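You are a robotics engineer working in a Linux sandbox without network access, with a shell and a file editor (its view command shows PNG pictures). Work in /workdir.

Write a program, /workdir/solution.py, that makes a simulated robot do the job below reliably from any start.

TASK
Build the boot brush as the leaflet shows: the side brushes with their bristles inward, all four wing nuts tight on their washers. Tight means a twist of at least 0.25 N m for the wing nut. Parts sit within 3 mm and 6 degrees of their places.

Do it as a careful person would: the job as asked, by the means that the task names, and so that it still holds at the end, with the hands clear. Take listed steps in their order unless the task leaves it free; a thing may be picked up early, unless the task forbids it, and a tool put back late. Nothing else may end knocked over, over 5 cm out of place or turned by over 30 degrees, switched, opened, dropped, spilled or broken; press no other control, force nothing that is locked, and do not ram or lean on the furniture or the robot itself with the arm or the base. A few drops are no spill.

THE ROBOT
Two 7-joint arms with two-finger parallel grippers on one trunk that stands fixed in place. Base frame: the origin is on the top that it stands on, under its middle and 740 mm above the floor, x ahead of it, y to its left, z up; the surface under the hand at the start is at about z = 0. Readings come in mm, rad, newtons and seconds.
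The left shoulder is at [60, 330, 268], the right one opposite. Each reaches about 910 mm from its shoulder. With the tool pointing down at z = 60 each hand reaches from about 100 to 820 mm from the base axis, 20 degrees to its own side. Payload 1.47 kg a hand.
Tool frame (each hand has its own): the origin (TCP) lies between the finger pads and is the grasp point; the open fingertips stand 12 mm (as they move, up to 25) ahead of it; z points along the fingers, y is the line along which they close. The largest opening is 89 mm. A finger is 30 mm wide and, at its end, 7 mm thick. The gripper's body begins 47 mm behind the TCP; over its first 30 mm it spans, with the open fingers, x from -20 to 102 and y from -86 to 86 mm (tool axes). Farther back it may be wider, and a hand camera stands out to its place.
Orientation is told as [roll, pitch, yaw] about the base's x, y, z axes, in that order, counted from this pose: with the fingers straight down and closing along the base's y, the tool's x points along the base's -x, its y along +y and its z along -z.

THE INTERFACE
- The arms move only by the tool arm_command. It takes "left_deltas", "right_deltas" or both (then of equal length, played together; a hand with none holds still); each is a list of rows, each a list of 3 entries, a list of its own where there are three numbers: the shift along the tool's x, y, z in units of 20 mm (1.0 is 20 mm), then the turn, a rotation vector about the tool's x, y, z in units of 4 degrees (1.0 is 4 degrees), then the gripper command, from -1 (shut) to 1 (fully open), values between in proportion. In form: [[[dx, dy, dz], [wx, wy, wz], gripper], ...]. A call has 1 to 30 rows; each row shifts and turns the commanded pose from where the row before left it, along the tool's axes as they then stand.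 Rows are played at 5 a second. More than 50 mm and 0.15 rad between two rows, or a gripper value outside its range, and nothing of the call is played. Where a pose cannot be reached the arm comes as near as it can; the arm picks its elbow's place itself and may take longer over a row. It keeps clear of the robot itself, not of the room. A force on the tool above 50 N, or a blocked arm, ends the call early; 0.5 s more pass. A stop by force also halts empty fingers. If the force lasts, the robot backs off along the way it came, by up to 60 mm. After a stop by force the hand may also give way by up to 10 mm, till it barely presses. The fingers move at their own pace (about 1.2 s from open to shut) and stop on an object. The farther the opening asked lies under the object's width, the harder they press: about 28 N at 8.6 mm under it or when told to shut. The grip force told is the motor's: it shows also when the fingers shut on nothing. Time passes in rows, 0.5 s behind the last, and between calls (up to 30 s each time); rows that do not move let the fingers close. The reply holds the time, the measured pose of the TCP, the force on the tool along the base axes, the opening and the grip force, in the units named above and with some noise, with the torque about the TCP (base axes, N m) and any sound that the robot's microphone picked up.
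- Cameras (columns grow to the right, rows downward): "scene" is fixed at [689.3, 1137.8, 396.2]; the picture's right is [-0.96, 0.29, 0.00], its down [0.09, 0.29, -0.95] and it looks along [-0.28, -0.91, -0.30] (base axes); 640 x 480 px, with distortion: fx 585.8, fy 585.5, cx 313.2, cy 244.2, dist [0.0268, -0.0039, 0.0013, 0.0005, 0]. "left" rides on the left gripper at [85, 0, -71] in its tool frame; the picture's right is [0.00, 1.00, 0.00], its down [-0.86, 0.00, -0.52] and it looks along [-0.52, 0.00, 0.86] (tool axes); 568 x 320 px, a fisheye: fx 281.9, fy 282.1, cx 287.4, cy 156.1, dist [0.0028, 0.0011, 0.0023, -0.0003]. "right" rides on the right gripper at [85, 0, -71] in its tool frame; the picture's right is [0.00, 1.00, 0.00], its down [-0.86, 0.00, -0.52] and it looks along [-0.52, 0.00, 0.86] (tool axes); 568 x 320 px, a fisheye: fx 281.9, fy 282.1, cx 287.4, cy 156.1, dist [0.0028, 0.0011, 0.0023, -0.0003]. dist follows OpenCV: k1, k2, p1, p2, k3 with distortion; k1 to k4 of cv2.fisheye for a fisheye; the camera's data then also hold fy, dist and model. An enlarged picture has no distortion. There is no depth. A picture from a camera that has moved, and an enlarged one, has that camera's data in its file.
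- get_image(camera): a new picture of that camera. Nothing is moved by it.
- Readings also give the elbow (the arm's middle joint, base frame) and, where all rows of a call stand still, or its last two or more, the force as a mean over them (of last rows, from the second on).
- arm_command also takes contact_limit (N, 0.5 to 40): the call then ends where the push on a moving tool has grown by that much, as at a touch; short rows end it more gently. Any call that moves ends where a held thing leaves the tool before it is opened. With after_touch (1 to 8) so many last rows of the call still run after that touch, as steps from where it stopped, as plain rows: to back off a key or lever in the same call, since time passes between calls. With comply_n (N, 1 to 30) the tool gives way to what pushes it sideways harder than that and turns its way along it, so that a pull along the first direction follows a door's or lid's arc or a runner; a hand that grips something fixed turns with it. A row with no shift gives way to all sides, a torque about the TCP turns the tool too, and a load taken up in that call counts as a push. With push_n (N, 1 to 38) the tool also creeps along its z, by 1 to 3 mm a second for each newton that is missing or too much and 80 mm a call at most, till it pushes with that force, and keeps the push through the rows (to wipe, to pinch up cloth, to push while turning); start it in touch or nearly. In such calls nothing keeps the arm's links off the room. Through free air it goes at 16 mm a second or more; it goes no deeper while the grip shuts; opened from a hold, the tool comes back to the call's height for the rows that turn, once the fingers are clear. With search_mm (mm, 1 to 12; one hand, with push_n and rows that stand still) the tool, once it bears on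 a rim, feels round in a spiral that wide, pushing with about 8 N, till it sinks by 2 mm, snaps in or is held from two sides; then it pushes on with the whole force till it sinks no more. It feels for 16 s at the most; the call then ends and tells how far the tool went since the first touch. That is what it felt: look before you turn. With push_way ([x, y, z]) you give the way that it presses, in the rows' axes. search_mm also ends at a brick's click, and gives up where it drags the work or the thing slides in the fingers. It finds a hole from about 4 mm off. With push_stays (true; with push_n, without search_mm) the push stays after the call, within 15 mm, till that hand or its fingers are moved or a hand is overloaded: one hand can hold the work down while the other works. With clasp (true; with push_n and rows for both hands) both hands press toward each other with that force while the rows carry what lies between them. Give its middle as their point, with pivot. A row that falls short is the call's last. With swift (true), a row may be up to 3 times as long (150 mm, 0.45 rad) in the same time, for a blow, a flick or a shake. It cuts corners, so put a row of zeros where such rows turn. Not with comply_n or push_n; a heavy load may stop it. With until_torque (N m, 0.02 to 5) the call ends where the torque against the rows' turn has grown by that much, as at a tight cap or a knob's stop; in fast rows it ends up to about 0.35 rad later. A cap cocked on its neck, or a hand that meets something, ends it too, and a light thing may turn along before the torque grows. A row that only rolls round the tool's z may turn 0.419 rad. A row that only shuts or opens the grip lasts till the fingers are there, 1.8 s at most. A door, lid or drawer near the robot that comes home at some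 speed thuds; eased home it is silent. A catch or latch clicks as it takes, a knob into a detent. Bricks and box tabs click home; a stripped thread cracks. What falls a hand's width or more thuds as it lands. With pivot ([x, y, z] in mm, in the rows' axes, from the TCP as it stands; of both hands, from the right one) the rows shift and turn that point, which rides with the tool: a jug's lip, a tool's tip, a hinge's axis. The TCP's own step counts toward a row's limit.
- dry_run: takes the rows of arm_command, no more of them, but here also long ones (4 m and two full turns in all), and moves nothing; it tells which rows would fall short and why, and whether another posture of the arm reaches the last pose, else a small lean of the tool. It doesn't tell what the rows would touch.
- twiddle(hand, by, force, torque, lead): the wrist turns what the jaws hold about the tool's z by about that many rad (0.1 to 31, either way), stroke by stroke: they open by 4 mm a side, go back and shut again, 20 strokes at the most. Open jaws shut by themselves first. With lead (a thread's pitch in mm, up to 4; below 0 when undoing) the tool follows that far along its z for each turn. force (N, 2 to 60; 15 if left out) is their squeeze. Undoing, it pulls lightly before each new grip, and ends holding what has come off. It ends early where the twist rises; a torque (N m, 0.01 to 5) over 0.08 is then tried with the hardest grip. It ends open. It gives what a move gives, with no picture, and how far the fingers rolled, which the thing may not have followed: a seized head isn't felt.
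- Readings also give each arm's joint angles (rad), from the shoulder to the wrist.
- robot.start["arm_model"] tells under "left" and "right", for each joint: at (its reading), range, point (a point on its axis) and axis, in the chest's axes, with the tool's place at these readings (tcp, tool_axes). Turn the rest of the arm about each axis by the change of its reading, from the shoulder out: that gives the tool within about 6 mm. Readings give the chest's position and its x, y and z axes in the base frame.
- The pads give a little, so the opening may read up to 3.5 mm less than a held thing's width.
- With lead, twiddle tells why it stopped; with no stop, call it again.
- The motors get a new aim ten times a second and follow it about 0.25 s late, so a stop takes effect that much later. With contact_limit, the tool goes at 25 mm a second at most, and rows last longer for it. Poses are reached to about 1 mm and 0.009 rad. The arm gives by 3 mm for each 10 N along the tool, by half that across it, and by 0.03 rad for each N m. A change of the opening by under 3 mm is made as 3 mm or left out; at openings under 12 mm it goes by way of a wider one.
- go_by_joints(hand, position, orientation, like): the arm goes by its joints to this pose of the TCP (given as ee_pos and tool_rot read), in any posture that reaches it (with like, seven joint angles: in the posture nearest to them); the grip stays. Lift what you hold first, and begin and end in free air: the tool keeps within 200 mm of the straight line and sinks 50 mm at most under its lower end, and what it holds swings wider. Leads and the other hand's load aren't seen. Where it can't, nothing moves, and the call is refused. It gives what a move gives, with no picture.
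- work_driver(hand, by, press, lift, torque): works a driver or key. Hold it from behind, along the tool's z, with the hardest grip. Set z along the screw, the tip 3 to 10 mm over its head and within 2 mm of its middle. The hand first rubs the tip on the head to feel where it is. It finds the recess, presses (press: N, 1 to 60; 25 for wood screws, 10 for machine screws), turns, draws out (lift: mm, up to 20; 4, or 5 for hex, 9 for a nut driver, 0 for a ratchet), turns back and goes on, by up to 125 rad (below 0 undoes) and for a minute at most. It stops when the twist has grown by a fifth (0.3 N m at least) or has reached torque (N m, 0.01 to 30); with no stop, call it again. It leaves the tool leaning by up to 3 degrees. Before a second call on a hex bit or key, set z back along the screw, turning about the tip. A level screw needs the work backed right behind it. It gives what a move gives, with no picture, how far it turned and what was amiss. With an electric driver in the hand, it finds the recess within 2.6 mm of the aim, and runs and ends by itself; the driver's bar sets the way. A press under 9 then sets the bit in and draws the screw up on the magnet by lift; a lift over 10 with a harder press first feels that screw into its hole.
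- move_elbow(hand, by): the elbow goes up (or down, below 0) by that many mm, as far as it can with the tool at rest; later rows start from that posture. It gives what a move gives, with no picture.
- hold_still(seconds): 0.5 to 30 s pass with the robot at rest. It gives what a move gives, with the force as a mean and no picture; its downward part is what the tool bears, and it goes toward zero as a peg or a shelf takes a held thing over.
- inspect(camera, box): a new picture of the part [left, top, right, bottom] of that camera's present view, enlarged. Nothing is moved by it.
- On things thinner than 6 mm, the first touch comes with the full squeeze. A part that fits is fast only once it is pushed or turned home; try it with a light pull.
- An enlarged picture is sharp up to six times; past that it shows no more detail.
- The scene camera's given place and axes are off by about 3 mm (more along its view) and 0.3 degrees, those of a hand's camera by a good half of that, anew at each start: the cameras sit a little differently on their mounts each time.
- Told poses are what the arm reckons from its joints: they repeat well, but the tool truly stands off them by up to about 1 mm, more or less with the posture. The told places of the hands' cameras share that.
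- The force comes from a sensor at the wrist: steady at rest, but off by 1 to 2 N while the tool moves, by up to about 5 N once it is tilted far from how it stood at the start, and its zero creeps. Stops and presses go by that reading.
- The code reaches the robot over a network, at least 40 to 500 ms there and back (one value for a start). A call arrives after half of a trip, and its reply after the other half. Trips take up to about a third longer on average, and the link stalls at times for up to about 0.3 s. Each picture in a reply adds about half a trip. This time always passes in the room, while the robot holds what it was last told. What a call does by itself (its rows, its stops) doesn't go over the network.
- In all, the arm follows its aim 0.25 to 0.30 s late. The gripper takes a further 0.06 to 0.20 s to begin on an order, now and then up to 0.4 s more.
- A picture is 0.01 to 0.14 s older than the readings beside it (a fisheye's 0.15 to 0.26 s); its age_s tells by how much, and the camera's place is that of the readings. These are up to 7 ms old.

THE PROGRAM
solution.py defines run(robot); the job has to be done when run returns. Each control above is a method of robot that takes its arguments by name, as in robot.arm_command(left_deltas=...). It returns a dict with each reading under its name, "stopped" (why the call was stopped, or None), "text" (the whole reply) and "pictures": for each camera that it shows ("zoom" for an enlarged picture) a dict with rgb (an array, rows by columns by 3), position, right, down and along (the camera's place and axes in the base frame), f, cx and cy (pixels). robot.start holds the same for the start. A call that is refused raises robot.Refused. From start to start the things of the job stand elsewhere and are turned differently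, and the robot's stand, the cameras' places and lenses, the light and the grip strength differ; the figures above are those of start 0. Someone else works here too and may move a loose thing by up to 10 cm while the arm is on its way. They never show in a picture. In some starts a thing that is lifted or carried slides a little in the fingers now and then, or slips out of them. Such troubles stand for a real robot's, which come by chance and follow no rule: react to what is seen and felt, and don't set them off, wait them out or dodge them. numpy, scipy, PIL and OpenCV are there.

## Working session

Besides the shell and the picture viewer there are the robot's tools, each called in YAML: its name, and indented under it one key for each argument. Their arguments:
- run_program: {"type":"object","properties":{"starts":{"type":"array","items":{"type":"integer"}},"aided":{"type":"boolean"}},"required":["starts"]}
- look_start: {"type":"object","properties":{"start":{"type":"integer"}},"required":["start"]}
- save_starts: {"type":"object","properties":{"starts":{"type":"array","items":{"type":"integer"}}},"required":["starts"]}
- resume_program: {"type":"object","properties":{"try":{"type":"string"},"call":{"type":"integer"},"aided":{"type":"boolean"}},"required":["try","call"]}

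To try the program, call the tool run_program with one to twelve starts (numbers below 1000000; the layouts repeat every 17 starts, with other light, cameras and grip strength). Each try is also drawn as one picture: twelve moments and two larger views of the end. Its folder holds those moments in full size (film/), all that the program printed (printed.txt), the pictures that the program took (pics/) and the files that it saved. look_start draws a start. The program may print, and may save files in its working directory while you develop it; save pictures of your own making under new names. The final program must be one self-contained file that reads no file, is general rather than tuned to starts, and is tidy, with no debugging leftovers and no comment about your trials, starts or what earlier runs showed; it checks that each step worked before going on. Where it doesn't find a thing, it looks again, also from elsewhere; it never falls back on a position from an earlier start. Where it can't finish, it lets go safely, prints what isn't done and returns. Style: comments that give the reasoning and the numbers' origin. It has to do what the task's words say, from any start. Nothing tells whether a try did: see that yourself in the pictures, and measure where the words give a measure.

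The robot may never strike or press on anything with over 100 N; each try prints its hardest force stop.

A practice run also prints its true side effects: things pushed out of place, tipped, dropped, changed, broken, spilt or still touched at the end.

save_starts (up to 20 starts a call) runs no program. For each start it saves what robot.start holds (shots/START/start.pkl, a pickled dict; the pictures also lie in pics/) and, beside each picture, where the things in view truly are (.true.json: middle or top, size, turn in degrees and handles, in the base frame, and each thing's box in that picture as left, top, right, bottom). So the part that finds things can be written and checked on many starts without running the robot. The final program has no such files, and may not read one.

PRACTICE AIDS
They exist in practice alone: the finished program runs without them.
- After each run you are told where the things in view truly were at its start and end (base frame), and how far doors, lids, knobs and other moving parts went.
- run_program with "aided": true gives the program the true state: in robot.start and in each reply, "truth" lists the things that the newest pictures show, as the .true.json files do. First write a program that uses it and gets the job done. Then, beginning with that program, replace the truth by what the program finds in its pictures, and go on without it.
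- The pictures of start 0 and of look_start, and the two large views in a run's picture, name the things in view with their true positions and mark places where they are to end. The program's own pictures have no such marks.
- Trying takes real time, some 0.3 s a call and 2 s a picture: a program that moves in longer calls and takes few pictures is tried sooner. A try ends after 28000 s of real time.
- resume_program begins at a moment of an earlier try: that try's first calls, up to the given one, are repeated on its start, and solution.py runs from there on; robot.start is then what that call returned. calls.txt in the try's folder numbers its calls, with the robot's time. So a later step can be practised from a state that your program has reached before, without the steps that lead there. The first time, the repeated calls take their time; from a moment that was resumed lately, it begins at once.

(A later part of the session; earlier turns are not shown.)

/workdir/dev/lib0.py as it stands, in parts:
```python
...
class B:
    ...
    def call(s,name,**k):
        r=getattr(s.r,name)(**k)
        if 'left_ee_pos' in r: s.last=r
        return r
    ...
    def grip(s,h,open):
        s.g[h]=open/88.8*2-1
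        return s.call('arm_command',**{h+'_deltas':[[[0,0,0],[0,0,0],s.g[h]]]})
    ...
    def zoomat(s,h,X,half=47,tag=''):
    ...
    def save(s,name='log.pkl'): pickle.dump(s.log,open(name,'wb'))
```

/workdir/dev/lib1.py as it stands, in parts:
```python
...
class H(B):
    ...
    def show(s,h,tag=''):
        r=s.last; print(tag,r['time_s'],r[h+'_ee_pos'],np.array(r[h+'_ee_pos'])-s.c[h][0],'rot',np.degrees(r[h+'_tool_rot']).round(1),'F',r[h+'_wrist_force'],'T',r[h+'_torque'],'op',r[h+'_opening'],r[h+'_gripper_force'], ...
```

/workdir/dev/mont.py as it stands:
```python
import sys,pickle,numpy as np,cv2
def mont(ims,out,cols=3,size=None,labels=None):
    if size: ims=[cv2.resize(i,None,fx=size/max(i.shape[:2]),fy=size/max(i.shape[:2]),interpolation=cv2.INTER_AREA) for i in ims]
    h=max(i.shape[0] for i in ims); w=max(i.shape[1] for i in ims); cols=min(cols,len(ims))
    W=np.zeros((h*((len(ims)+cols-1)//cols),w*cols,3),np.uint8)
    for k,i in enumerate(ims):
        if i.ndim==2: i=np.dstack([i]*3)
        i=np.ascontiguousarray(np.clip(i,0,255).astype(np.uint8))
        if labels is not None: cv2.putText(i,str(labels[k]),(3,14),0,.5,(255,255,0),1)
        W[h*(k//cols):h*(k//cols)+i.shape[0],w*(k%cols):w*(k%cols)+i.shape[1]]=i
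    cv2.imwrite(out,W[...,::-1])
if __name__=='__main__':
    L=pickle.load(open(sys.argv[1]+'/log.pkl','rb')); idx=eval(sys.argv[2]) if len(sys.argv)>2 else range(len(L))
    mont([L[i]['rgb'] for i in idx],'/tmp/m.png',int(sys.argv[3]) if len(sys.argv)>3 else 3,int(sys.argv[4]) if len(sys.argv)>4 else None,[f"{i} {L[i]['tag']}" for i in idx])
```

View /tmp/m.png

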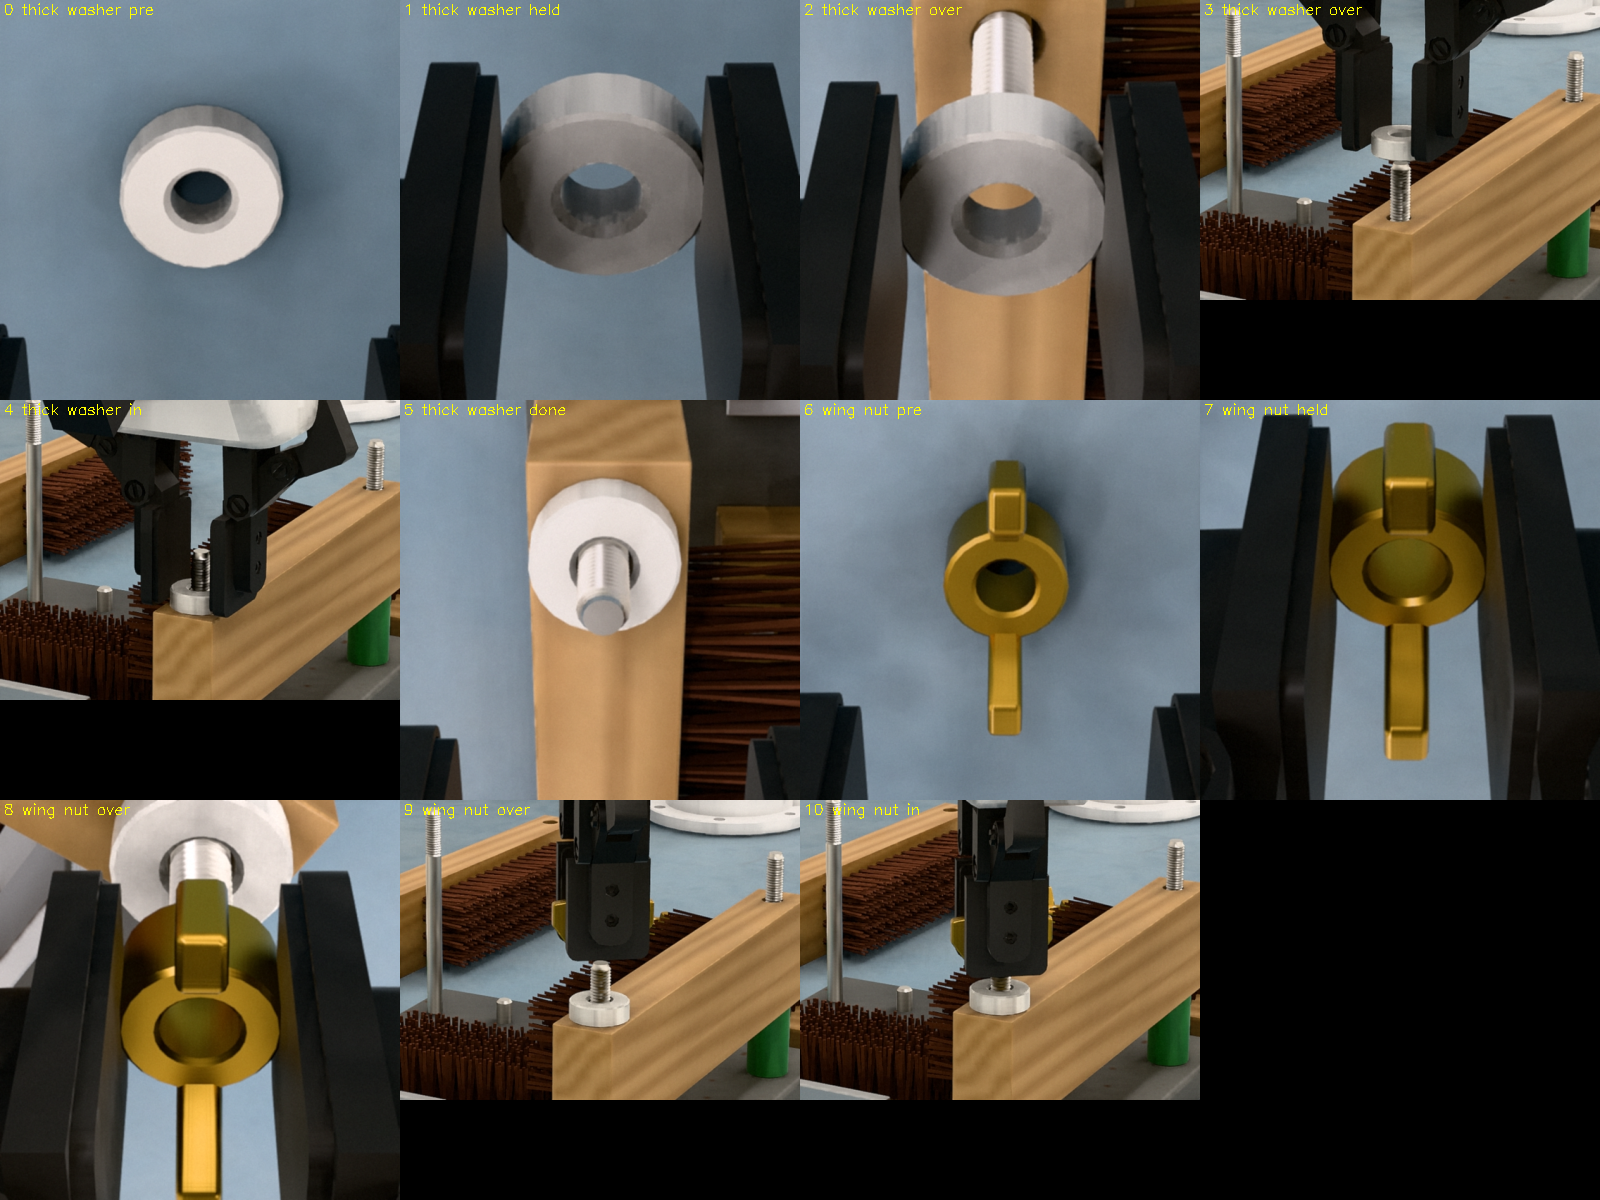

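```bash
cd /workdir; cat > /tmp/e.py <<'E'
C=np.array([407,230,0.]);U=np.array([1,1,0])/2**.5;V=np.array([-1,1,0])/2**.5
def run(robot):
    robot.start.update(robot.hold_still(seconds=.5)); robot.start['pictures']=robot.get_image(camera='scene')['pictures']
    b=H(robot); h='left'
    def nut(): print('     ',[(t['centre'],t['yaw'],t['tilt']) for t in b.last['truth'] if t['name']=='wing nut'])
    def spin(deg,dz=0,per=20,**k):
        n=int(np.ceil(abs(deg)/per))
        r=b.call('arm_command',left_deltas=[[[0,0,dz/n/20],[0,0,deg/n/4],b.g[h]]]*n,**k); b.show(h,'spin %d'%deg); nut()
        if r['stopped']: print('STOP',r['stopped'])
        return r
    try:
        for i in range(3): spin(110,push_n=4,until_torque=.15)
        for i in range(16):
            b.grip(h,52); spin(-180,per=23); b.grip(h,0); b.show(h,'grip')
            r=spin(180,push_n=4,until_torque=.15)
            if r['stopped']: break
        b.zoomat('scene',C+95*U+92*V+[0,0,125],40,'nut')
        for i in range(10):
            r=spin(6,per=2); 
            if abs(r['left_torque'][2])>.45: break
        b.grip(h,52); b.show(h); nut()
        b.zoomat('scene',C+95*U+92*V+[0,0,125],40,'nut')
        b.call('arm_command',left_deltas=[[[0,0,-1],[0,0,0],b.g[h]]]*3)
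        b.zoomat(h,C+95*U+92*V+[0,0,125],47,'nut')
    except robot.Refused as e: print('refused',e)
    b.save()
E
cat dev/lib0.py dev/lib1.py /tmp/e.py > solution.py
```

```text
(no output)
```

resume_program:
  try: "010_start0"
  call: 176
  aided: true

```text
start 0: the program ran to its end; ended at 313 s after 40 calls; force stops 0; side effects: none; picture: runs/011_start0/film.png
truly, at the start (base frame, mm): boot brush base middle [407.0, 230.0, 66.0], turned -135.0 degrees; sole brush middle [540.0, 398.0, 22.0], turned -136.0 degrees; mud scraper middle [571.0, 452.0, 20.0], turned -132.0 degrees; side brush middle [701.0, 326.0, 25.0], turned 46.0 degrees; sole brush middle [249.0, 109.0, 22.0], turned -129.0 degrees; mud scraper middle [117.0, 125.0, 20.0], turned -133.0 degrees; side brush middle [317.0, -91.0, 25.0], turned 41.0 degrees; green spacer middle [587.0, 189.0, 18.0], turned -129.0 degrees; thick washer middle [506.0, 547.0, 4.0], turned -132.0 degrees; green spacer middle [626.0, 331.0, 18.0], turned -157.0 degrees; thick washer middle [606.0, 528.0, 4.0], turned -127.0 degrees; green spacer middle [435.0, 40.0, 18.0], turned -122.0 degrees; thick washer middle [107.0, 50.0, 4.0], turned -125.0 degrees; green spacer middle [281.0, -5.0, 18.0], turned -111.0 degrees; thick washer middle [145.0, 172.0, 4.0], turned -157.0 degrees; wing nut middle [708.0, 455.0, 11.0], turned -122.0 degrees
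truly, at the end (base frame, mm): boot brush base middle [407.0, 230.0, 66.0], turned -135.0 degrees; sole brush middle [432.0, 255.0, 44.0], turned -135.0 degrees; mud scraper middle [478.0, 300.0, 42.0], turned -135.0 degrees; side brush middle [352.0, 284.0, 83.0], turned -135.0 degrees; sole brush middle [249.0, 109.0, 22.0], turned -129.0 degrees; mud scraper middle [117.0, 125.0, 20.0], turned -133.0 degrees; side brush middle [317.0, -91.0, 25.0], turned 41.0 degrees; green spacer middle [587.0, 189.0, 18.0], turned -129.0 degrees; thick washer middle [409.0, 363.0, 112.0], turned -135.0 degrees; green spacer middle [409.0, 362.0, 40.0], turned -173.0 degrees; thick washer middle [606.0, 528.0, 4.0], turned -127.0 degrees; green spacer middle [435.0, 40.0, 18.0], turned -122.0 degrees; thick washer middle [107.0, 50.0, 4.0], turned -125.0 degrees; green spacer middle [274.0, 228.0, 40.0], turned -106.0 degrees; thick washer middle [145.0, 172.0, 4.0], turned -157.0 degrees; wing nut middle [409.0, 362.0, 130.0], turned -166.0 degrees
.0, 0)]
spin -180 291.2 [409.4, 361.6, 139.9] [  0.   -0.3 -10.9] rot [  -0.5    0.  -159.9] F [-0.1, -0.4, 0.3] T [0.04, -0.01, 0.01] op 51.6 0.1 []
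      [([409.0, 362.0, 131.0], 21.0, 0)]
grip 292.9 [410.1, 362.6, 141.5] [ 0.7  0.7 -9.3] rot [  -0.2    0.3 -159.9] F [2.3, 1.5, 1.4] T [0.04, 0.01, 0.0] op 18.0 27.7 []
spin 180 296.1 [408.7, 360.8, 141.3] [-0.7 -1.1 -9.5] rot [ 0.  -0.1 72.2] F [0.6, -0.5, 0.5] T [0.0, 0.01, -0.07] op 18.0 27.8 []
      [([409.0, 362.0, 130.0], -106.0, 0)]
STOP stopped in row 7 (left hand): the torque grew by the amount asked; the commanded pose is now the measured one
spin 6 297.7 [408.6, 360.8, 141.3] [-0.8 -1.1 -9.5] rot [ 0.  -0.1 66.4] F [0.3, -0.1, 0.0] T [0.02, -0.02, 0.1] op 18.0 27.8 []
      [([409.0, 362.0, 130.0], -112.0, 0)]
spin 6 298.9 [408.5, 360.9, 141.3] [-0.9 -1.  -9.5] rot [ 0.  -0.1 60.4] F [-0.2, -0.2, 0.2] T [0.02, -0.01, 0.04] op 18.0 27.9 []
      [([409.0, 362.0, 130.0], -118.0, 0)]
spin 6 300.2 [408.4, 361.0, 141.3] [-1.  -0.9 -9.5] rot [ 0.  -0.1 54.3] F [-0.2, 0.3, 0.1] T [0.01, -0.01, 0.04] op 18.0 28.0 []
      [([409.0, 362.0, 130.0], -124.0, 0)]
spin 6 301.5 [408.3, 361.1, 141.2] [-1.1 -0.8 -9.6] rot [ 0.  -0.1 48.5] F [-0.1, -0.5, 0.0] T [0.03, -0.01, 0.08] op 18.0 28.0 []
      [([409.0, 362.0, 130.0], -130.0, 0)]
spin 6 302.8 [408.2, 361.1, 141.2] [-1.2 -0.8 -9.6] rot [ 0.   0.  42.6] F [-3.6, 1.1, 2.5] T [0.02, -0.02, 0.11] op 18.0 28.5 []
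      [([409.0, 362.0, 130.0], -136.0, 0)]
spin 6 304.1 [408.2, 361.2, 141.3] [-1.2 -0.7 -9.5] rot [ 0.2  0.1 36.5] F [-3.6, 0.3, 1.9] T [0.02, 0.0, 0.08] op 18.0 27.9 []
      [([409.0, 362.0, 130.0], -142.0, 0)]
spin 6 305.3 [408.2, 361.3, 141.3] [-1.2 -0.6 -9.5] rot [ 0.2  0.1 30.8] F [-3.0, 1.5, -0.2] T [0.02, -0.06, 0.08] op 18.0 27.5 []
      [([409.0, 362.0, 130.0], -148.0, 0)]
spin 6 306.6 [408.2, 361.9, 141.2] [-1.2  0.  -9.6] rot [ 0.1  0.  24.5] F [-2.9, 0.6, 1.3] T [0.11, 0.12, 0.05] op 18.0 28.1 []
      [([409.0, 362.0, 130.0], -154.0, 0)]
spin 6 307.9 [408.2, 362.0, 141.2] [-1.2  0.1 -9.6] rot [ 0.2  0.1 18.4] F [-3.7, 1.7, 0.9] T [0.0, -0.05, 0.08] op 18.0 27.5 []
      [([409.0, 362.0, 130.0], -160.0, 0)]
spin 6 309.2 [408.1, 362.1, 141.2] [-1.3  0.2 -9.6] rot [ 0.1  0.1 12.7] F [-3.0, 2.9, 1.2] T [0.0, 0.0, 0.08] op 18.0 28.0 []
      [([409.0, 362.0, 130.0], -166.0, 0)]
 311.1 [408.1, 362.1, 141.1] [-1.3  0.2 -9.7] rot [ 0.1  0.1 12.6] F [0.2, -0.2, 0.2] T [0.02, 0.04, 0.0] op 51.6 0.1 []
      [([409.0, 362.0, 130.0], -166.0, 0)]
```

```bash
cd /workdir; d=$(ls -d runs/* | tail -1); echo $d; cat $d/printed.txt | sed -e 's/\] \[[^]]*\] rot/] rot/' 
```

```text
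runs/011_start0
spin 110 248.0 [408.9, 361.8, 150.3] rot [   0.     0.4 -120.2] F [-3.0, -0.8, 5.0] T [0.01, 0.08, 0.04] op 18.0 27.5 []
      [([409.0, 362.0, 134.0], -120.0, 0)]
spin 110 249.8 [409.1, 362.5, 150.1] rot [ -0.2  -0.2 129.8] F [-4.0, 0.7, 4.1] T [0.01, 0.03, 0.04] op 18.0 27.6 []
      [([409.0, 362.0, 134.0], 130.0, 0)]
spin 110 251.7 [409.4, 362.5, 149.6] rot [ 0.1 -0.2 19.9] F [-1.1, -0.8, 3.0] T [0.0, 0.01, 0.05] op 18.0 27.7 []
      [([409.0, 362.0, 133.0], 20.0, 0)]
spin -180 255.5 [409.6, 361.6, 147.6] rot [  -0.3    0.  -159.9] F [-0.1, -0.4, 0.2] T [0.06, -0.01, 0.0] op 52.0 0.1 []
      [([409.0, 362.0, 133.0], 20.0, 0)]
grip 257.2 [409.6, 362.1, 147.9] rot [  -0.3    0.  -160.1] F [-0.4, 0.3, 0.1] T [0.06, -0.02, -0.01] op 18.0 27.5 []
spin 180 260.4 [408.8, 362.1, 147.3] rot [ 0.2  0.  19.9] F [-3.9, 1.3, 4.0] T [0.02, 0.0, 0.03] op 18.0 27.9 []
      [([409.0, 362.0, 133.0], -159.0, 0)]
spin -180 264.6 [409.4, 361.4, 145.9] rot [  -0.3   -0.1 -160. ] F [-0.1, -0.2, 0.2] T [0.03, 0.0, 0.0] op 52.0 0.0 []
      [([409.0, 362.0, 133.0], -160.0, 0)]
grip 266.3 [409.7, 362.2, 146.0] rot [  -0.3   -0.1 -159.8] F [-0.3, 0.5, 0.1] T [0.03, 0.0, 0.0] op 18.0 28.1 []
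spin 180 269.3 [408.5, 362.1, 145.3] rot [ 0.2  0.  19.8] F [-3.9, 0.1, 3.9] T [0.04, 0.03, 0.05] op 18.0 28.3 []
      [([409.0, 362.0, 132.0], 20.0, 0)]
spin -180 273.5 [409.5, 361.8, 144.3] rot [  -0.2    0.  -159.5] F [0.0, -0.2, 0.2] T [0.01, 0.01, 0.01] op 52.0 0.0 []
      [([409.0, 362.0, 132.0], 21.0, 0)]
grip 275.1 [409.2, 362.0, 144.2] rot [  -0.2    0.1 -159.7] F [-0.6, 1.2, 0.3] T [0.05, 0.01, 0.02] op 18.0 28.1 []
spin 180 277.7 [408.9, 362.3, 143.5] rot [ 0.2 -0.2 19.8] F [-3.2, 0.0, 5.4] T [0.03, 0.05, 0.04] op 18.0 27.8 []
      [([409.0, 362.0, 131.0], -159.0, 0)]
spin -180 282.1 [409.5, 362.2, 142.3] rot [  -0.3    0.  -159.6] F [0.0, -0.2, 0.1] T [0.03, 0.01, 0.01] op 51.6 0.1 []
      [([409.0, 362.0, 132.0], -160.0, 0)]
grip 283.8 [409.3, 362.2, 141.9] rot [  -0.3    0.  -159.8] F [-0.3, 0.4, 0.1] T [0.03, -0.01, 0.01] op 18.0 27.9 []
spin 180 287.1 [408.8, 362.0, 141.1] rot [ 0.1 -0.2 19.9] F [-3.6, 0.9, 3.9] T [0.02, -0.02, 0.06] op 18.0 28.1 []
      [([409.0, 362.0, 131.0], 21.0, 0)]
spin -180 291.2 [409.4, 361.6, 139.9] rot [  -0.5    0.  -159.9] F [-0.1, -0.4, 0.3] T [0.04, -0.01, 0.01] op 51.6 0.1 []
      [([409.0, 362.0, 131.0], 21.0, 0)]
grip 292.9 [410.1, 362.6, 141.5] rot [  -0.2    0.3 -159.9] F [2.3, 1.5, 1.4] T [0.04, 0.01, 0.0] op 18.0 27.7 []
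spin 180 296.1 [408.7, 360.8, 141.3] rot [ 0.  -0.1 72.2] F [0.6, -0.5, 0.5] T [0.0, 0.01, -0.07] op 18.0 27.8 []
      [([409.0, 362.0, 130.0], -106.0, 0)]
STOP stopped in row 7 (left hand): the torque grew by the amount asked; the commanded pose is now the measured one
spin 6 297.7 [408.6, 360.8, 141.3] rot [ 0.  -0.1 66.4] F [0.3, -0.1, 0.0] T [0.02, -0.02, 0.1] op 18.0 27.8 []
      [([409.0, 362.0, 130.0], -112.0, 0)]
spin 6 298.9 [408.5, 360.9, 141.3] rot [ 0.  -0.1 60.4] F [-0.2, -0.2, 0.2] T [0.02, -0.01, 0.04] op 18.0 27.9 []
      [([409.0, 362.0, 130.0], -118.0, 0)]
spin 6 300.2 [408.4, 361.0, 141.3] rot [ 0.  -0.1 54.3] F [-0.2, 0.3, 0.1] T [0.01, -0.01, 0.04] op 18.0 28.0 []
      [([409.0, 362.0, 130.0], -124.0, 0)]
spin 6 301.5 [408.3, 361.1, 141.2] rot [ 0.  -0.1 48.5] F [-0.1, -0.5, 0.0] T [0.03, -0.01, 0.08] op 18.0 28.0 []
      [([409.0, 362.0, 130.0], -130.0, 0)]
spin 6 302.8 [408.2, 361.1, 141.2] rot [ 0.   0.  42.6] F [-3.6, 1.1, 2.5] T [0.02, -0.02, 0.11] op 18.0 28.5 []
      [([409.0, 362.0, 130.0], -136.0, 0)]
spin 6 304.1 [408.2, 361.2, 141.3] rot [ 0.2  0.1 36.5] F [-3.6, 0.3, 1.9] T [0.02, 0.0, 0.08] op 18.0 27.9 []
      [([409.0, 362.0, 130.0], -142.0, 0)]
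spin 6 305.3 [408.2, 361.3, 141.3] rot [ 0.2  0.1 30.8] F [-3.0, 1.5, -0.2] T [0.02, -0.06, 0.08] op 18.0 27.5 []
      [([409.0, 362.0, 130.0], -148.0, 0)]
spin 6 306.6 [408.2, 361.9, 141.2] rot [ 0.1  0.  24.5] F [-2.9, 0.6, 1.3] T [0.11, 0.12, 0.05] op 18.0 28.1 []
      [([409.0, 362.0, 130.0], -154.0, 0)]
spin 6 307.9 [408.2, 362.0, 141.2] rot [ 0.2  0.1 18.4] F [-3.7, 1.7, 0.9] T [0.0, -0.05, 0.08] op 18.0 27.5 []
      [([409.0, 362.0, 130.0], -160.0, 0)]
spin 6 309.2 [408.1, 362.1, 141.2] rot [ 0.1  0.1 12.7] F [-3.0, 2.9, 1.2] T [0.0, 0.0, 0.08] op 18.0 28.0 []
      [([409.0, 362.0, 130.0], -166.0, 0)]
 311.1 [408.1, 362.1, 141.1] rot [ 0.1  0.1 12.6] F [0.2, -0.2, 0.2] T [0.02, 0.04, 0.0] op 51.6 0.1 []
      [([409.0, 362.0, 130.0], -166.0, 0)]
```

```bash
cd /workdir; cat > /tmp/e.py <<'E'
C=np.array([407,230,0.]);U=np.array([1,1,0])/2**.5;V=np.array([-1,1,0])/2**.5
def run(robot):
    robot.start.update(robot.hold_still(seconds=.5)); robot.start['pictures']=robot.get_image(camera='scene')['pictures']
    b=H(robot); h='left'
    def spin(deg,dz=0,per=20,**k):
        n=int(np.ceil(abs(deg)/per))
        r=b.call('arm_command',left_deltas=[[[0,0,dz/n/20],[0,0,deg/n/4],b.g[h]]]*n,**k)
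        if deg>0: print(r['time_s'],'spin',deg,r['left_ee_pos'],np.degrees(r['left_tool_rot'][2]).round(1),r['left_wrist_force'],r['left_torque'],r['left_opening'],[(t['centre'],t['yaw'],t['tilt']) for t in b.last['truth'] if t['name']=='wing nut'])
        if r['stopped']: print('STOP',r['stopped'])
        return r
    try:
        b.call('arm_command',left_deltas=[[[0,0,.05],[0,0,0],-1]])
        for i in range(3): spin(110,1.25*110/360,until_torque=.15)
        r=b.call('arm_command',left_deltas=[[[0,0,-.025],[0,0,0],-1]]*4+[[[0,0,0],[0,0,0],-1]]*2); b.show(h,'pull')
        for i in range(16):
            b.grip(h,52); spin(-180,per=23); b.grip(h,0)
            r=spin(180,.625,until_torque=.2)
            if r['stopped']: break
        b.zoomat('scene',C+95*U+92*V+[0,0,125],40,'nut')
        for i in range(20):
            r=spin(3,per=1.5); 
            if abs(r['left_torque'][2])>.55: break
        b.grip(h,52); b.show(h)
        b.zoomat('scene',C+95*U+92*V+[0,0,125],40,'nut')
        b.call('arm_command',left_deltas=[[[0,0,-1],[0,0,0],b.g[h]]]*3)
        b.zoomat(h,C+95*U+92*V+[0,0,125],47,'nut')
    except robot.Refused as e: print('refused',e)
    b.save()
E
cat dev/lib0.py dev/lib1.py /tmp/e.py > solution.py
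```

```text
(no output)
```

resume_program:
  try: "010_start0"
  call: 176
  aided: true

```text
start 0: the program ran to its end; ended at 354 s after 63 calls; force stops 0; side effects: none; picture: runs/012_start0/film.png
truly, at the start (base frame, mm): boot brush base middle [407.0, 230.0, 66.0], turned -135.0 degrees; sole brush middle [540.0, 398.0, 22.0], turned -136.0 degrees; mud scraper middle [571.0, 452.0, 20.0], turned -132.0 degrees; side brush middle [701.0, 326.0, 25.0], turned 46.0 degrees; sole brush middle [249.0, 109.0, 22.0], turned -129.0 degrees; mud scraper middle [117.0, 125.0, 20.0], turned -133.0 degrees; side brush middle [317.0, -91.0, 25.0], turned 41.0 degrees; green spacer middle [587.0, 189.0, 18.0], turned -129.0 degrees; thick washer middle [506.0, 547.0, 4.0], turned -132.0 degrees; green spacer middle [626.0, 331.0, 18.0], turned -157.0 degrees; thick washer middle [606.0, 528.0, 4.0], turned -127.0 degrees; green spacer middle [435.0, 40.0, 18.0], turned -122.0 degrees; thick washer middle [107.0, 50.0, 4.0], turned -125.0 degrees; green spacer middle [281.0, -5.0, 18.0], turned -111.0 degrees; thick washer middle [145.0, 172.0, 4.0], turned -157.0 degrees; wing nut middle [708.0, 455.0, 11.0], turned -122.0 degrees
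truly, at the end (base frame, mm): boot brush base middle [407.0, 230.0, 66.0], turned -135.0 degrees; sole brush middle [432.0, 255.0, 44.0], turned -135.0 degrees; mud scraper middle [478.0, 300.0, 42.0], turned -135.0 degrees; side brush middle [352.0, 284.0, 83.0], turned -135.0 degrees; sole brush middle [249.0, 109.0, 22.0], turned -129.0 degrees; mud scraper middle [117.0, 125.0, 20.0], turned -133.0 degrees; side brush middle [317.0, -91.0, 25.0], turned 41.0 degrees; green spacer middle [587.0, 189.0, 18.0], turned -129.0 degrees; thick washer middle [409.0, 362.0, 112.0], turned -135.0 degrees; green spacer middle [409.0, 362.0, 40.0], turned -173.0 degrees; thick washer middle [606.0, 528.0, 4.0], turned -127.0 degrees; green spacer middle [435.0, 40.0, 18.0], turned -122.0 degrees; thick washer middle [107.0, 50.0, 4.0], turned -125.0 degrees; green spacer middle [274.0, 228.0, 40.0], turned -106.0 degrees; thick washer middle [145.0, 172.0, 4.0], turned -157.0 degrees; wing nut middle [409.0, 362.0, 127.0], turned -74.0 degrees
ll 254.5 [409.3, 362.4, 149.4] [-0.1  0.5 -1.4] rot [ 0.1 -0.2 19.8] F [0.2, -0.2, 0.5] T [0.0, 0.0, -0.04] op 18.0 27.9 []
262.6 spin 180 [408.7, 361.8, 149.3] 19.7 [-2.4, 1.2, 1.1] [0.06, 0.08, 0.05] 18.0 [([409.0, 362.0, 133.0], -160.0, 0)]
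270.5 spin 180 [409.2, 362.0, 148.6] 20.0 [-3.1, 1.0, 1.3] [0.04, 0.05, 0.02] 18.0 [([409.0, 362.0, 132.0], 21.0, 0)]
278.4 spin 180 [408.7, 362.1, 147.2] 19.8 [-3.0, 0.6, 1.3] [0.04, 0.04, 0.03] 18.0 [([409.0, 362.0, 132.0], -159.0, 0)]
286.4 spin 180 [408.9, 361.8, 146.5] 19.9 [-2.8, 0.2, 0.9] [0.04, 0.0, 0.04] 18.0 [([409.0, 362.0, 131.0], 21.0, 0)]
294.4 spin 180 [408.4, 361.9, 145.5] 19.7 [-3.5, -1.3, 1.7] [-0.05, 0.05, 0.04] 18.0 [([409.0, 362.0, 130.0], -158.0, 0)]
302.9 spin 180 [408.7, 362.2, 144.6] 20.0 [-2.7, 0.3, 0.9] [0.04, 0.01, 0.03] 18.0 [([409.0, 362.0, 130.0], 22.0, 0)]
310.8 spin 180 [408.9, 362.1, 143.5] 19.9 [-0.7, 0.3, 0.5] [-0.03, -0.04, 0.03] 18.0 [([409.0, 362.0, 129.0], -158.0, 0)]
318.7 spin 180 [408.5, 362.0, 143.3] 19.9 [-3.5, 1.0, 1.6] [0.02, 0.05, 0.02] 18.0 [([409.0, 362.0, 128.0], 24.0, 0)]
327.1 spin 180 [409.0, 362.2, 141.9] 20.1 [0.4, 0.6, 0.3] [-0.01, 0.01, 0.0] 18.0 [([409.0, 362.0, 128.0], -155.0, 0)]
335.2 spin 180 [408.8, 362.0, 141.5] 19.7 [-2.9, 0.7, 1.5] [0.02, -0.04, 0.05] 16.8 [([409.0, 362.0, 127.0], 40.0, 0)]
342.6 spin 180 [409.6, 361.3, 141.5] 102.8 [1.0, -1.2, 0.6] [0.04, -0.02, -0.04] 18.0 [([409.0, 362.0, 127.0], -74.0, 0)]
STOP stopped in row 7 (left hand): the torque grew by the amount asked; the commanded pose is now the measured one
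343.9 spin 3 [409.4, 361.7, 141.5] 99.8 [0.3, -0.1, 0.2] [0.03, -0.02, 0.05] 18.0 [([409.0, 362.0, 127.0], -74.0, 0)]
345.0 spin 3 [409.4, 361.7, 141.5] 96.8 [-0.1, 0.0, 0.6] [0.02, 0.0, 0.02] 17.6 [([409.0, 362.0, 127.0], -74.0, 0)]
346.1 spin 3 [409.4, 361.4, 141.5] 93.7 [0.1, -0.4, 0.2] [0.05, 0.0, -0.04] 17.6 [([409.0, 362.0, 127.0], -74.0, 0)]
347.2 spin 3 [409.1, 361.5, 141.5] 90.6 [-0.1, -0.1, 0.4] [0.0, 0.02, -0.03] 17.2 [([409.0, 362.0, 127.0], -74.0, 0)]
348.2 spin 3 [409.1, 361.6, 141.4] 87.8 [-0.3, -0.3, 0.2] [0.03, -0.02, -0.04] 16.8 [([409.0, 362.0, 127.0], -74.0, 0)]
349.3 spin 3 [409.1, 361.8, 141.4] 85.3 [0.1, -0.4, 0.5] [0.09, 0.06, 0.29] 16.8 [([409.0, 362.0, 127.0], -74.0, 0)]
350.4 spin 3 [409.2, 361.9, 141.4] 83.1 [0.1, -0.8, 0.4] [0.22, 0.09, 0.87] 17.6 [([409.0, 362.0, 127.0], -74.0, 0)]
 351.9 [409.2, 361.6, 141.4] [-0.2 -0.3 -9.4] rot [ 0.2 -0.1 81.5] F [-0.2, -0.2, 0.1] T [0.01, -0.03, 0.0] op 52.4 0.0 []
```

```bash
cd /workdir; d=$(ls -d runs/* | tail -1); echo $d; head -22 $d/printed.txt;python3 dev/mont.py $d "range(3)" 3 500
```

```text
runs/012_start0
248.8 spin 110 [408.9, 361.8, 150.3] -120.1 [-1.6, -0.6, 3.1] [0.0, 0.05, 0.04] 18.0 [([409.0, 362.0, 134.0], -120.0, 0)]
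250.7 spin 110 [409.0, 362.4, 149.9] 129.7 [-3.8, 1.0, 4.2] [0.01, 0.04, 0.03] 18.0 [([409.0, 362.0, 134.0], 130.0, 0)]
252.6 spin 110 [409.3, 362.4, 149.4] 19.8 [-0.9, -0.1, 3.1] [0.0, 0.0, 0.03] 18.0 [([409.0, 362.0, 133.0], 20.0, 0)]
pull 254.5 [409.3, 362.4, 149.4] [-0.1  0.5 -1.4] rot [ 0.1 -0.2 19.8] F [0.2, -0.2, 0.5] T [0.0, 0.0, -0.04] op 18.0 27.9 []
262.6 spin 180 [408.7, 361.8, 149.3] 19.7 [-2.4, 1.2, 1.1] [0.06, 0.08, 0.05] 18.0 [([409.0, 362.0, 133.0], -160.0, 0)]
270.5 spin 180 [409.2, 362.0, 148.6] 20.0 [-3.1, 1.0, 1.3] [0.04, 0.05, 0.02] 18.0 [([409.0, 362.0, 132.0], 21.0, 0)]
278.4 spin 180 [408.7, 362.1, 147.2] 19.8 [-3.0, 0.6, 1.3] [0.04, 0.04, 0.03] 18.0 [([409.0, 362.0, 132.0], -159.0, 0)]
286.4 spin 180 [408.9, 361.8, 146.5] 19.9 [-2.8, 0.2, 0.9] [0.04, 0.0, 0.04] 18.0 [([409.0, 362.0, 131.0], 21.0, 0)]
294.4 spin 180 [408.4, 361.9, 145.5] 19.7 [-3.5, -1.3, 1.7] [-0.05, 0.05, 0.04] 18.0 [([409.0, 362.0, 130.0], -158.0, 0)]
302.9 spin 180 [408.7, 362.2, 144.6] 20.0 [-2.7, 0.3, 0.9] [0.04, 0.01, 0.03] 18.0 [([409.0, 362.0, 130.0], 22.0, 0)]
310.8 spin 180 [408.9, 362.1, 143.5] 19.9 [-0.7, 0.3, 0.5] [-0.03, -0.04, 0.03] 18.0 [([409.0, 362.0, 129.0], -158.0, 0)]
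318.7 spin 180 [408.5, 362.0, 143.3] 19.9 [-3.5, 1.0, 1.6] [0.02, 0.05, 0.02] 18.0 [([409.0, 362.0, 128.0], 24.0, 0)]
327.1 spin 180 [409.0, 362.2, 141.9] 20.1 [0.4, 0.6, 0.3] [-0.01, 0.01, 0.0] 18.0 [([409.0, 362.0, 128.0], -155.0, 0)]
335.2 spin 180 [408.8, 362.0, 141.5] 19.7 [-2.9, 0.7, 1.5] [0.02, -0.04, 0.05] 16.8 [([409.0, 362.0, 127.0], 40.0, 0)]
342.6 spin 180 [409.6, 361.3, 141.5] 102.8 [1.0, -1.2, 0.6] [0.04, -0.02, -0.04] 18.0 [([409.0, 362.0, 127.0], -74.0, 0)]
STOP stopped in row 7 (left hand): the torque grew by the amount asked; the commanded pose is now the measured one
343.9 spin 3 [409.4, 361.7, 141.5] 99.8 [0.3, -0.1, 0.2] [0.03, -0.02, 0.05] 18.0 [([409.0, 362.0, 127.0], -74.0, 0)]
345.0 spin 3 [409.4, 361.7, 141.5] 96.8 [-0.1, 0.0, 0.6] [0.02, 0.0, 0.02] 17.6 [([409.0, 362.0, 127.0], -74.0, 0)]
346.1 spin 3 [409.4, 361.4, 141.5] 93.7 [0.1, -0.4, 0.2] [0.05, 0.0, -0.04] 17.6 [([409.0, 362.0, 127.0], -74.0, 0)]
347.2 spin 3 [409.1, 361.5, 141.5] 90.6 [-0.1, -0.1, 0.4] [0.0, 0.02, -0.03] 17.2 [([409.0, 362.0, 127.0], -74.0, 0)]
348.2 spin 3 [409.1, 361.6, 141.4] 87.8 [-0.3, -0.3, 0.2] [0.03, -0.02, -0.04] 16.8 [([409.0, 362.0, 127.0], -74.0, 0)]
349.3 spin 3 [409.1, 361.8, 141.4] 85.3 [0.1, -0.4, 0.5] [0.09, 0.06, 0.29] 16.8 [([409.0, 362.0, 127.0], -74.0, 0)]
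```

View /tmp/m.png

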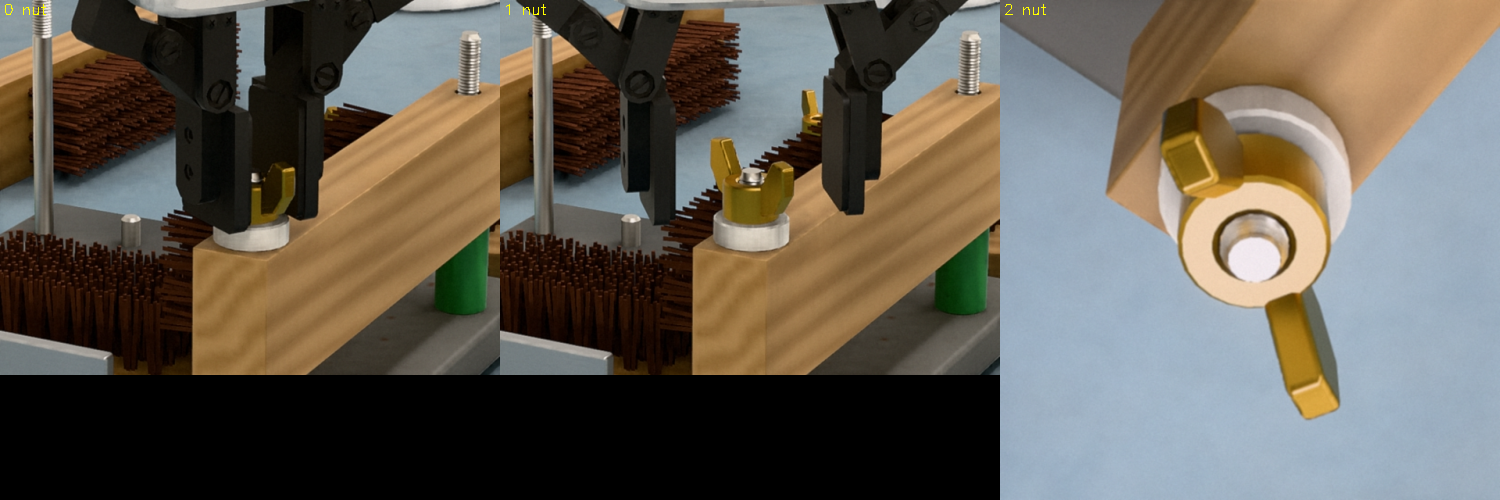

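```bash
cd /workdir; grep -n "318.7" runs/012_start0/calls.txt; cat > /tmp/e.py <<'E'
def run(robot):
    robot.start.update(robot.hold_still(seconds=.5))
    b=H(robot); h='left'
    def spin(deg,dz=0,per=20,**k):
        n=int(np.ceil(abs(deg)/per))
        r=b.call('arm_command',left_deltas=[[[0,0,dz/n/20],[0,0,deg/n/4],b.g[h]]]*n,**k)
        if deg>0: print(r['time_s'],'spin',deg,r['left_ee_pos'],np.degrees(r['left_tool_rot'][2]).round(1),r['left_wrist_force'],r['left_torque'],r['left_opening'],r['left_gripper_force'],[(t['centre'],t['yaw'],t['tilt']) for t in b.last['truth'] if t['name']=='wing nut'],[l for l in r['text'].split('\n') if not l.startswith(('left','right','chest','time_s','stopped in'))])
        if r['stopped']: print('STOP',r['stopped'])
        return r
    try:
        b.grip(h,52); spin(-180,-2,per=23); b.grip(h,21)
        spin(180); b.grip(h,52); spin(-205,per=23); b.grip(h,21)
        spin(205,per=10,until_torque=.15)
        b.grip(h,52); spin(-205,per=23); b.grip(h,21)
        spin(60,per=5,until_torque=.15)
        for i in range(30):
            r=spin(4,per=2)
            if abs(r['left_torque'][2])>.2: break
        for i in range(14):
            r=spin(1.5,per=2)
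            if abs(r['left_torque'][2])>1.5: break
        b.grip(h,52); b.show(h)
        b.call('arm_command',left_deltas=[[[0,0,-1],[0,0,0],b.g[h]]]*3)
    except robot.Refused as e: print('refused',e)
    b.save()
E
cat dev/lib0.py dev/lib1.py /tmp/e.py > solution.py
```

```text
215:215 318.7 s arm_command
```

resume_program:
  try: "012_start0"
  call: 215
  aided: true

```text
start 0: the program ran to its end; ended at 391 s after 47 calls; force stops 0; side effects: none; picture: runs/013_start0/film.png
truly, at the start (base frame, mm): boot brush base middle [407.0, 230.0, 66.0], turned -135.0 degrees; sole brush middle [540.0, 398.0, 22.0], turned -136.0 degrees; mud scraper middle [571.0, 452.0, 20.0], turned -132.0 degrees; side brush middle [701.0, 326.0, 25.0], turned 46.0 degrees; sole brush middle [249.0, 109.0, 22.0], turned -129.0 degrees; mud scraper middle [117.0, 125.0, 20.0], turned -133.0 degrees; side brush middle [317.0, -91.0, 25.0], turned 41.0 degrees; green spacer middle [587.0, 189.0, 18.0], turned -129.0 degrees; thick washer middle [506.0, 547.0, 4.0], turned -132.0 degrees; green spacer middle [626.0, 331.0, 18.0], turned -157.0 degrees; thick washer middle [606.0, 528.0, 4.0], turned -127.0 degrees; green spacer middle [435.0, 40.0, 18.0], turned -122.0 degrees; thick washer middle [107.0, 50.0, 4.0], turned -125.0 degrees; green spacer middle [281.0, -5.0, 18.0], turned -111.0 degrees; thick washer middle [145.0, 172.0, 4.0], turned -157.0 degrees; wing nut middle [708.0, 455.0, 11.0], turned -122.0 degrees
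truly, at the end (base frame, mm): boot brush base middle [407.0, 230.0, 66.0], turned -135.0 degrees; sole brush middle [432.0, 255.0, 44.0], turned -135.0 degrees; mud scraper middle [478.0, 300.0, 42.0], turned -135.0 degrees; side brush middle [351.0, 284.0, 83.0], turned -135.0 degrees; sole brush middle [249.0, 109.0, 22.0], turned -129.0 degrees; mud scraper middle [117.0, 125.0, 20.0], turned -133.0 degrees; side brush middle [317.0, -91.0, 25.0], turned 41.0 degrees; green spacer middle [587.0, 189.0, 18.0], turned -129.0 degrees; thick washer middle [410.0, 361.0, 112.0], turned -134.0 degrees; green spacer middle [409.0, 362.0, 40.0], turned -173.0 degrees; thick washer middle [606.0, 528.0, 4.0], turned -127.0 degrees; green spacer middle [435.0, 40.0, 18.0], turned -122.0 degrees; thick washer middle [107.0, 50.0, 4.0], turned -125.0 degrees; green spacer middle [274.0, 228.0, 40.0], turned -107.0 degrees; thick washer middle [145.0, 172.0, 4.0], turned -157.0 degrees; wing nut middle [409.0, 362.0, 127.0], turned -64.0 degrees
2] 109.3 [0.0, 0.0, 0.2] [0.02, -0.01, 0.19] 22.4 3.9 [([409.0, 362.0, 127.0], -41.0, 0)] []
364.7 spin 4 [409.1, 362.1, 144.2] 105.0 [-0.1, -0.2, 0.1] [0.02, -0.02, 0.0] 20.8 0.0 [([409.0, 362.0, 127.0], -50.0, 0)] []
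365.8 spin 4 [409.0, 362.3, 144.1] 101.4 [-0.2, -0.3, 0.1] [0.01, 0.0, 0.08] 22.0 2.2 [([409.0, 362.0, 127.0], -50.0, 0)] []
367.6 spin 4 [409.1, 362.2, 144.2] 97.0 [-0.1, -0.1, 0.1] [0.01, -0.02, 0.0] 24.0 1.3 [([409.0, 362.0, 127.0], -56.0, 0)] []
369.4 spin 4 [409.0, 362.4, 144.2] 94.2 [-0.7, -0.7, 0.3] [0.01, -0.04, 0.83] 20.8 23.9 [([409.0, 362.0, 127.0], -58.0, 0)] []
370.8 spin 1.5 [408.9, 362.5, 144.2] 93.0 [-0.7, -0.7, 0.6] [0.03, 0.0, 0.88] 21.6 26.1 [([409.0, 362.0, 127.0], -58.0, 0)] []
372.4 spin 1.5 [409.0, 362.4, 144.2] 91.1 [-0.4, -0.5, 0.3] [0.0, -0.03, 0.58] 22.8 16.7 [([409.0, 362.0, 127.0], -59.0, 0)] []
373.2 spin 1.5 [408.9, 362.5, 144.2] 90.1 [-0.6, -0.7, 0.3] [-0.03, -0.01, 0.91] 23.2 17.3 [([409.0, 362.0, 127.0], -59.0, 0)] []
374.1 spin 1.5 [409.0, 362.5, 144.1] 88.9 [-0.7, -0.7, 0.3] [0.03, 0.02, 1.02] 24.0 18.6 [([409.0, 362.0, 127.0], -59.0, 0)] []
375.5 spin 1.5 [409.1, 362.4, 144.0] 87.4 [0.4, -1.8, 0.1] [-0.06, -0.03, 0.81] 24.4 17.3 [([409.0, 362.0, 127.0], -60.0, 0)] []
376.9 spin 1.5 [409.1, 362.6, 144.0] 85.7 [-3.3, 0.1, 1.5] [0.05, 0.03, 0.85] 25.2 17.3 [([409.0, 362.0, 127.0], -61.0, 0)] []
379.2 spin 1.5 [409.2, 362.4, 143.9] 83.7 [0.2, -0.5, 0.1] [-0.08, -0.06, 0.78] 26.0 16.6 [([409.0, 362.0, 127.0], -62.0, 0)] []
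380.1 spin 1.5 [409.0, 363.3, 144.3] 82.4 [-1.1, 2.8, 0.1] [0.02, -0.04, 0.63] 26.4 17.9 [([409.0, 362.0, 127.0], -62.0, 0)] []
381.9 spin 1.5 [409.1, 363.7, 144.4] 80.5 [-2.2, 3.8, 0.1] [0.02, -0.04, 0.6] 26.8 16.6 [([409.0, 362.0, 127.0], -63.0, 0)] []
382.7 spin 1.5 [409.1, 363.8, 144.4] 79.7 [-1.3, 6.2, 0.2] [0.04, -0.04, 0.65] 27.2 17.0 [([409.0, 362.0, 127.0], -63.0, 0)] []
383.6 spin 1.5 [408.9, 364.1, 144.2] 78.2 [-0.8, 6.0, 0.2] [0.05, -0.04, 0.71] 27.6 19.0 [([409.0, 362.0, 127.0], -63.0, 0)] []
385.0 spin 1.5 [409.0, 364.6, 144.2] 76.5 [-0.9, 5.7, 0.1] [0.16, 0.0, 0.61] 28.0 18.0 [([409.0, 362.0, 127.0], -63.0, 0)] []
385.9 spin 1.5 [409.4, 364.8, 144.6] 75.3 [-0.3, 7.4, 0.1] [0.1, -0.06, 0.7] 28.4 19.2 [([409.0, 362.0, 127.0], -64.0, 0)] []
386.8 spin 1.5 [409.5, 365.1, 144.6] 73.9 [0.1, 7.6, 0.1] [0.13, 0.0, 0.71] 28.8 19.9 [([409.0, 362.0, 127.0], -64.0, 0)] []
 389.2 [408.8, 366.6, 144.6] [0.2 4.5 1.4] rot [ 0.1 -0.7 75.1] F [0.0, -0.3, 0.1] T [0.03, 0.0, 0.01] op 51.6 0.0 []
```

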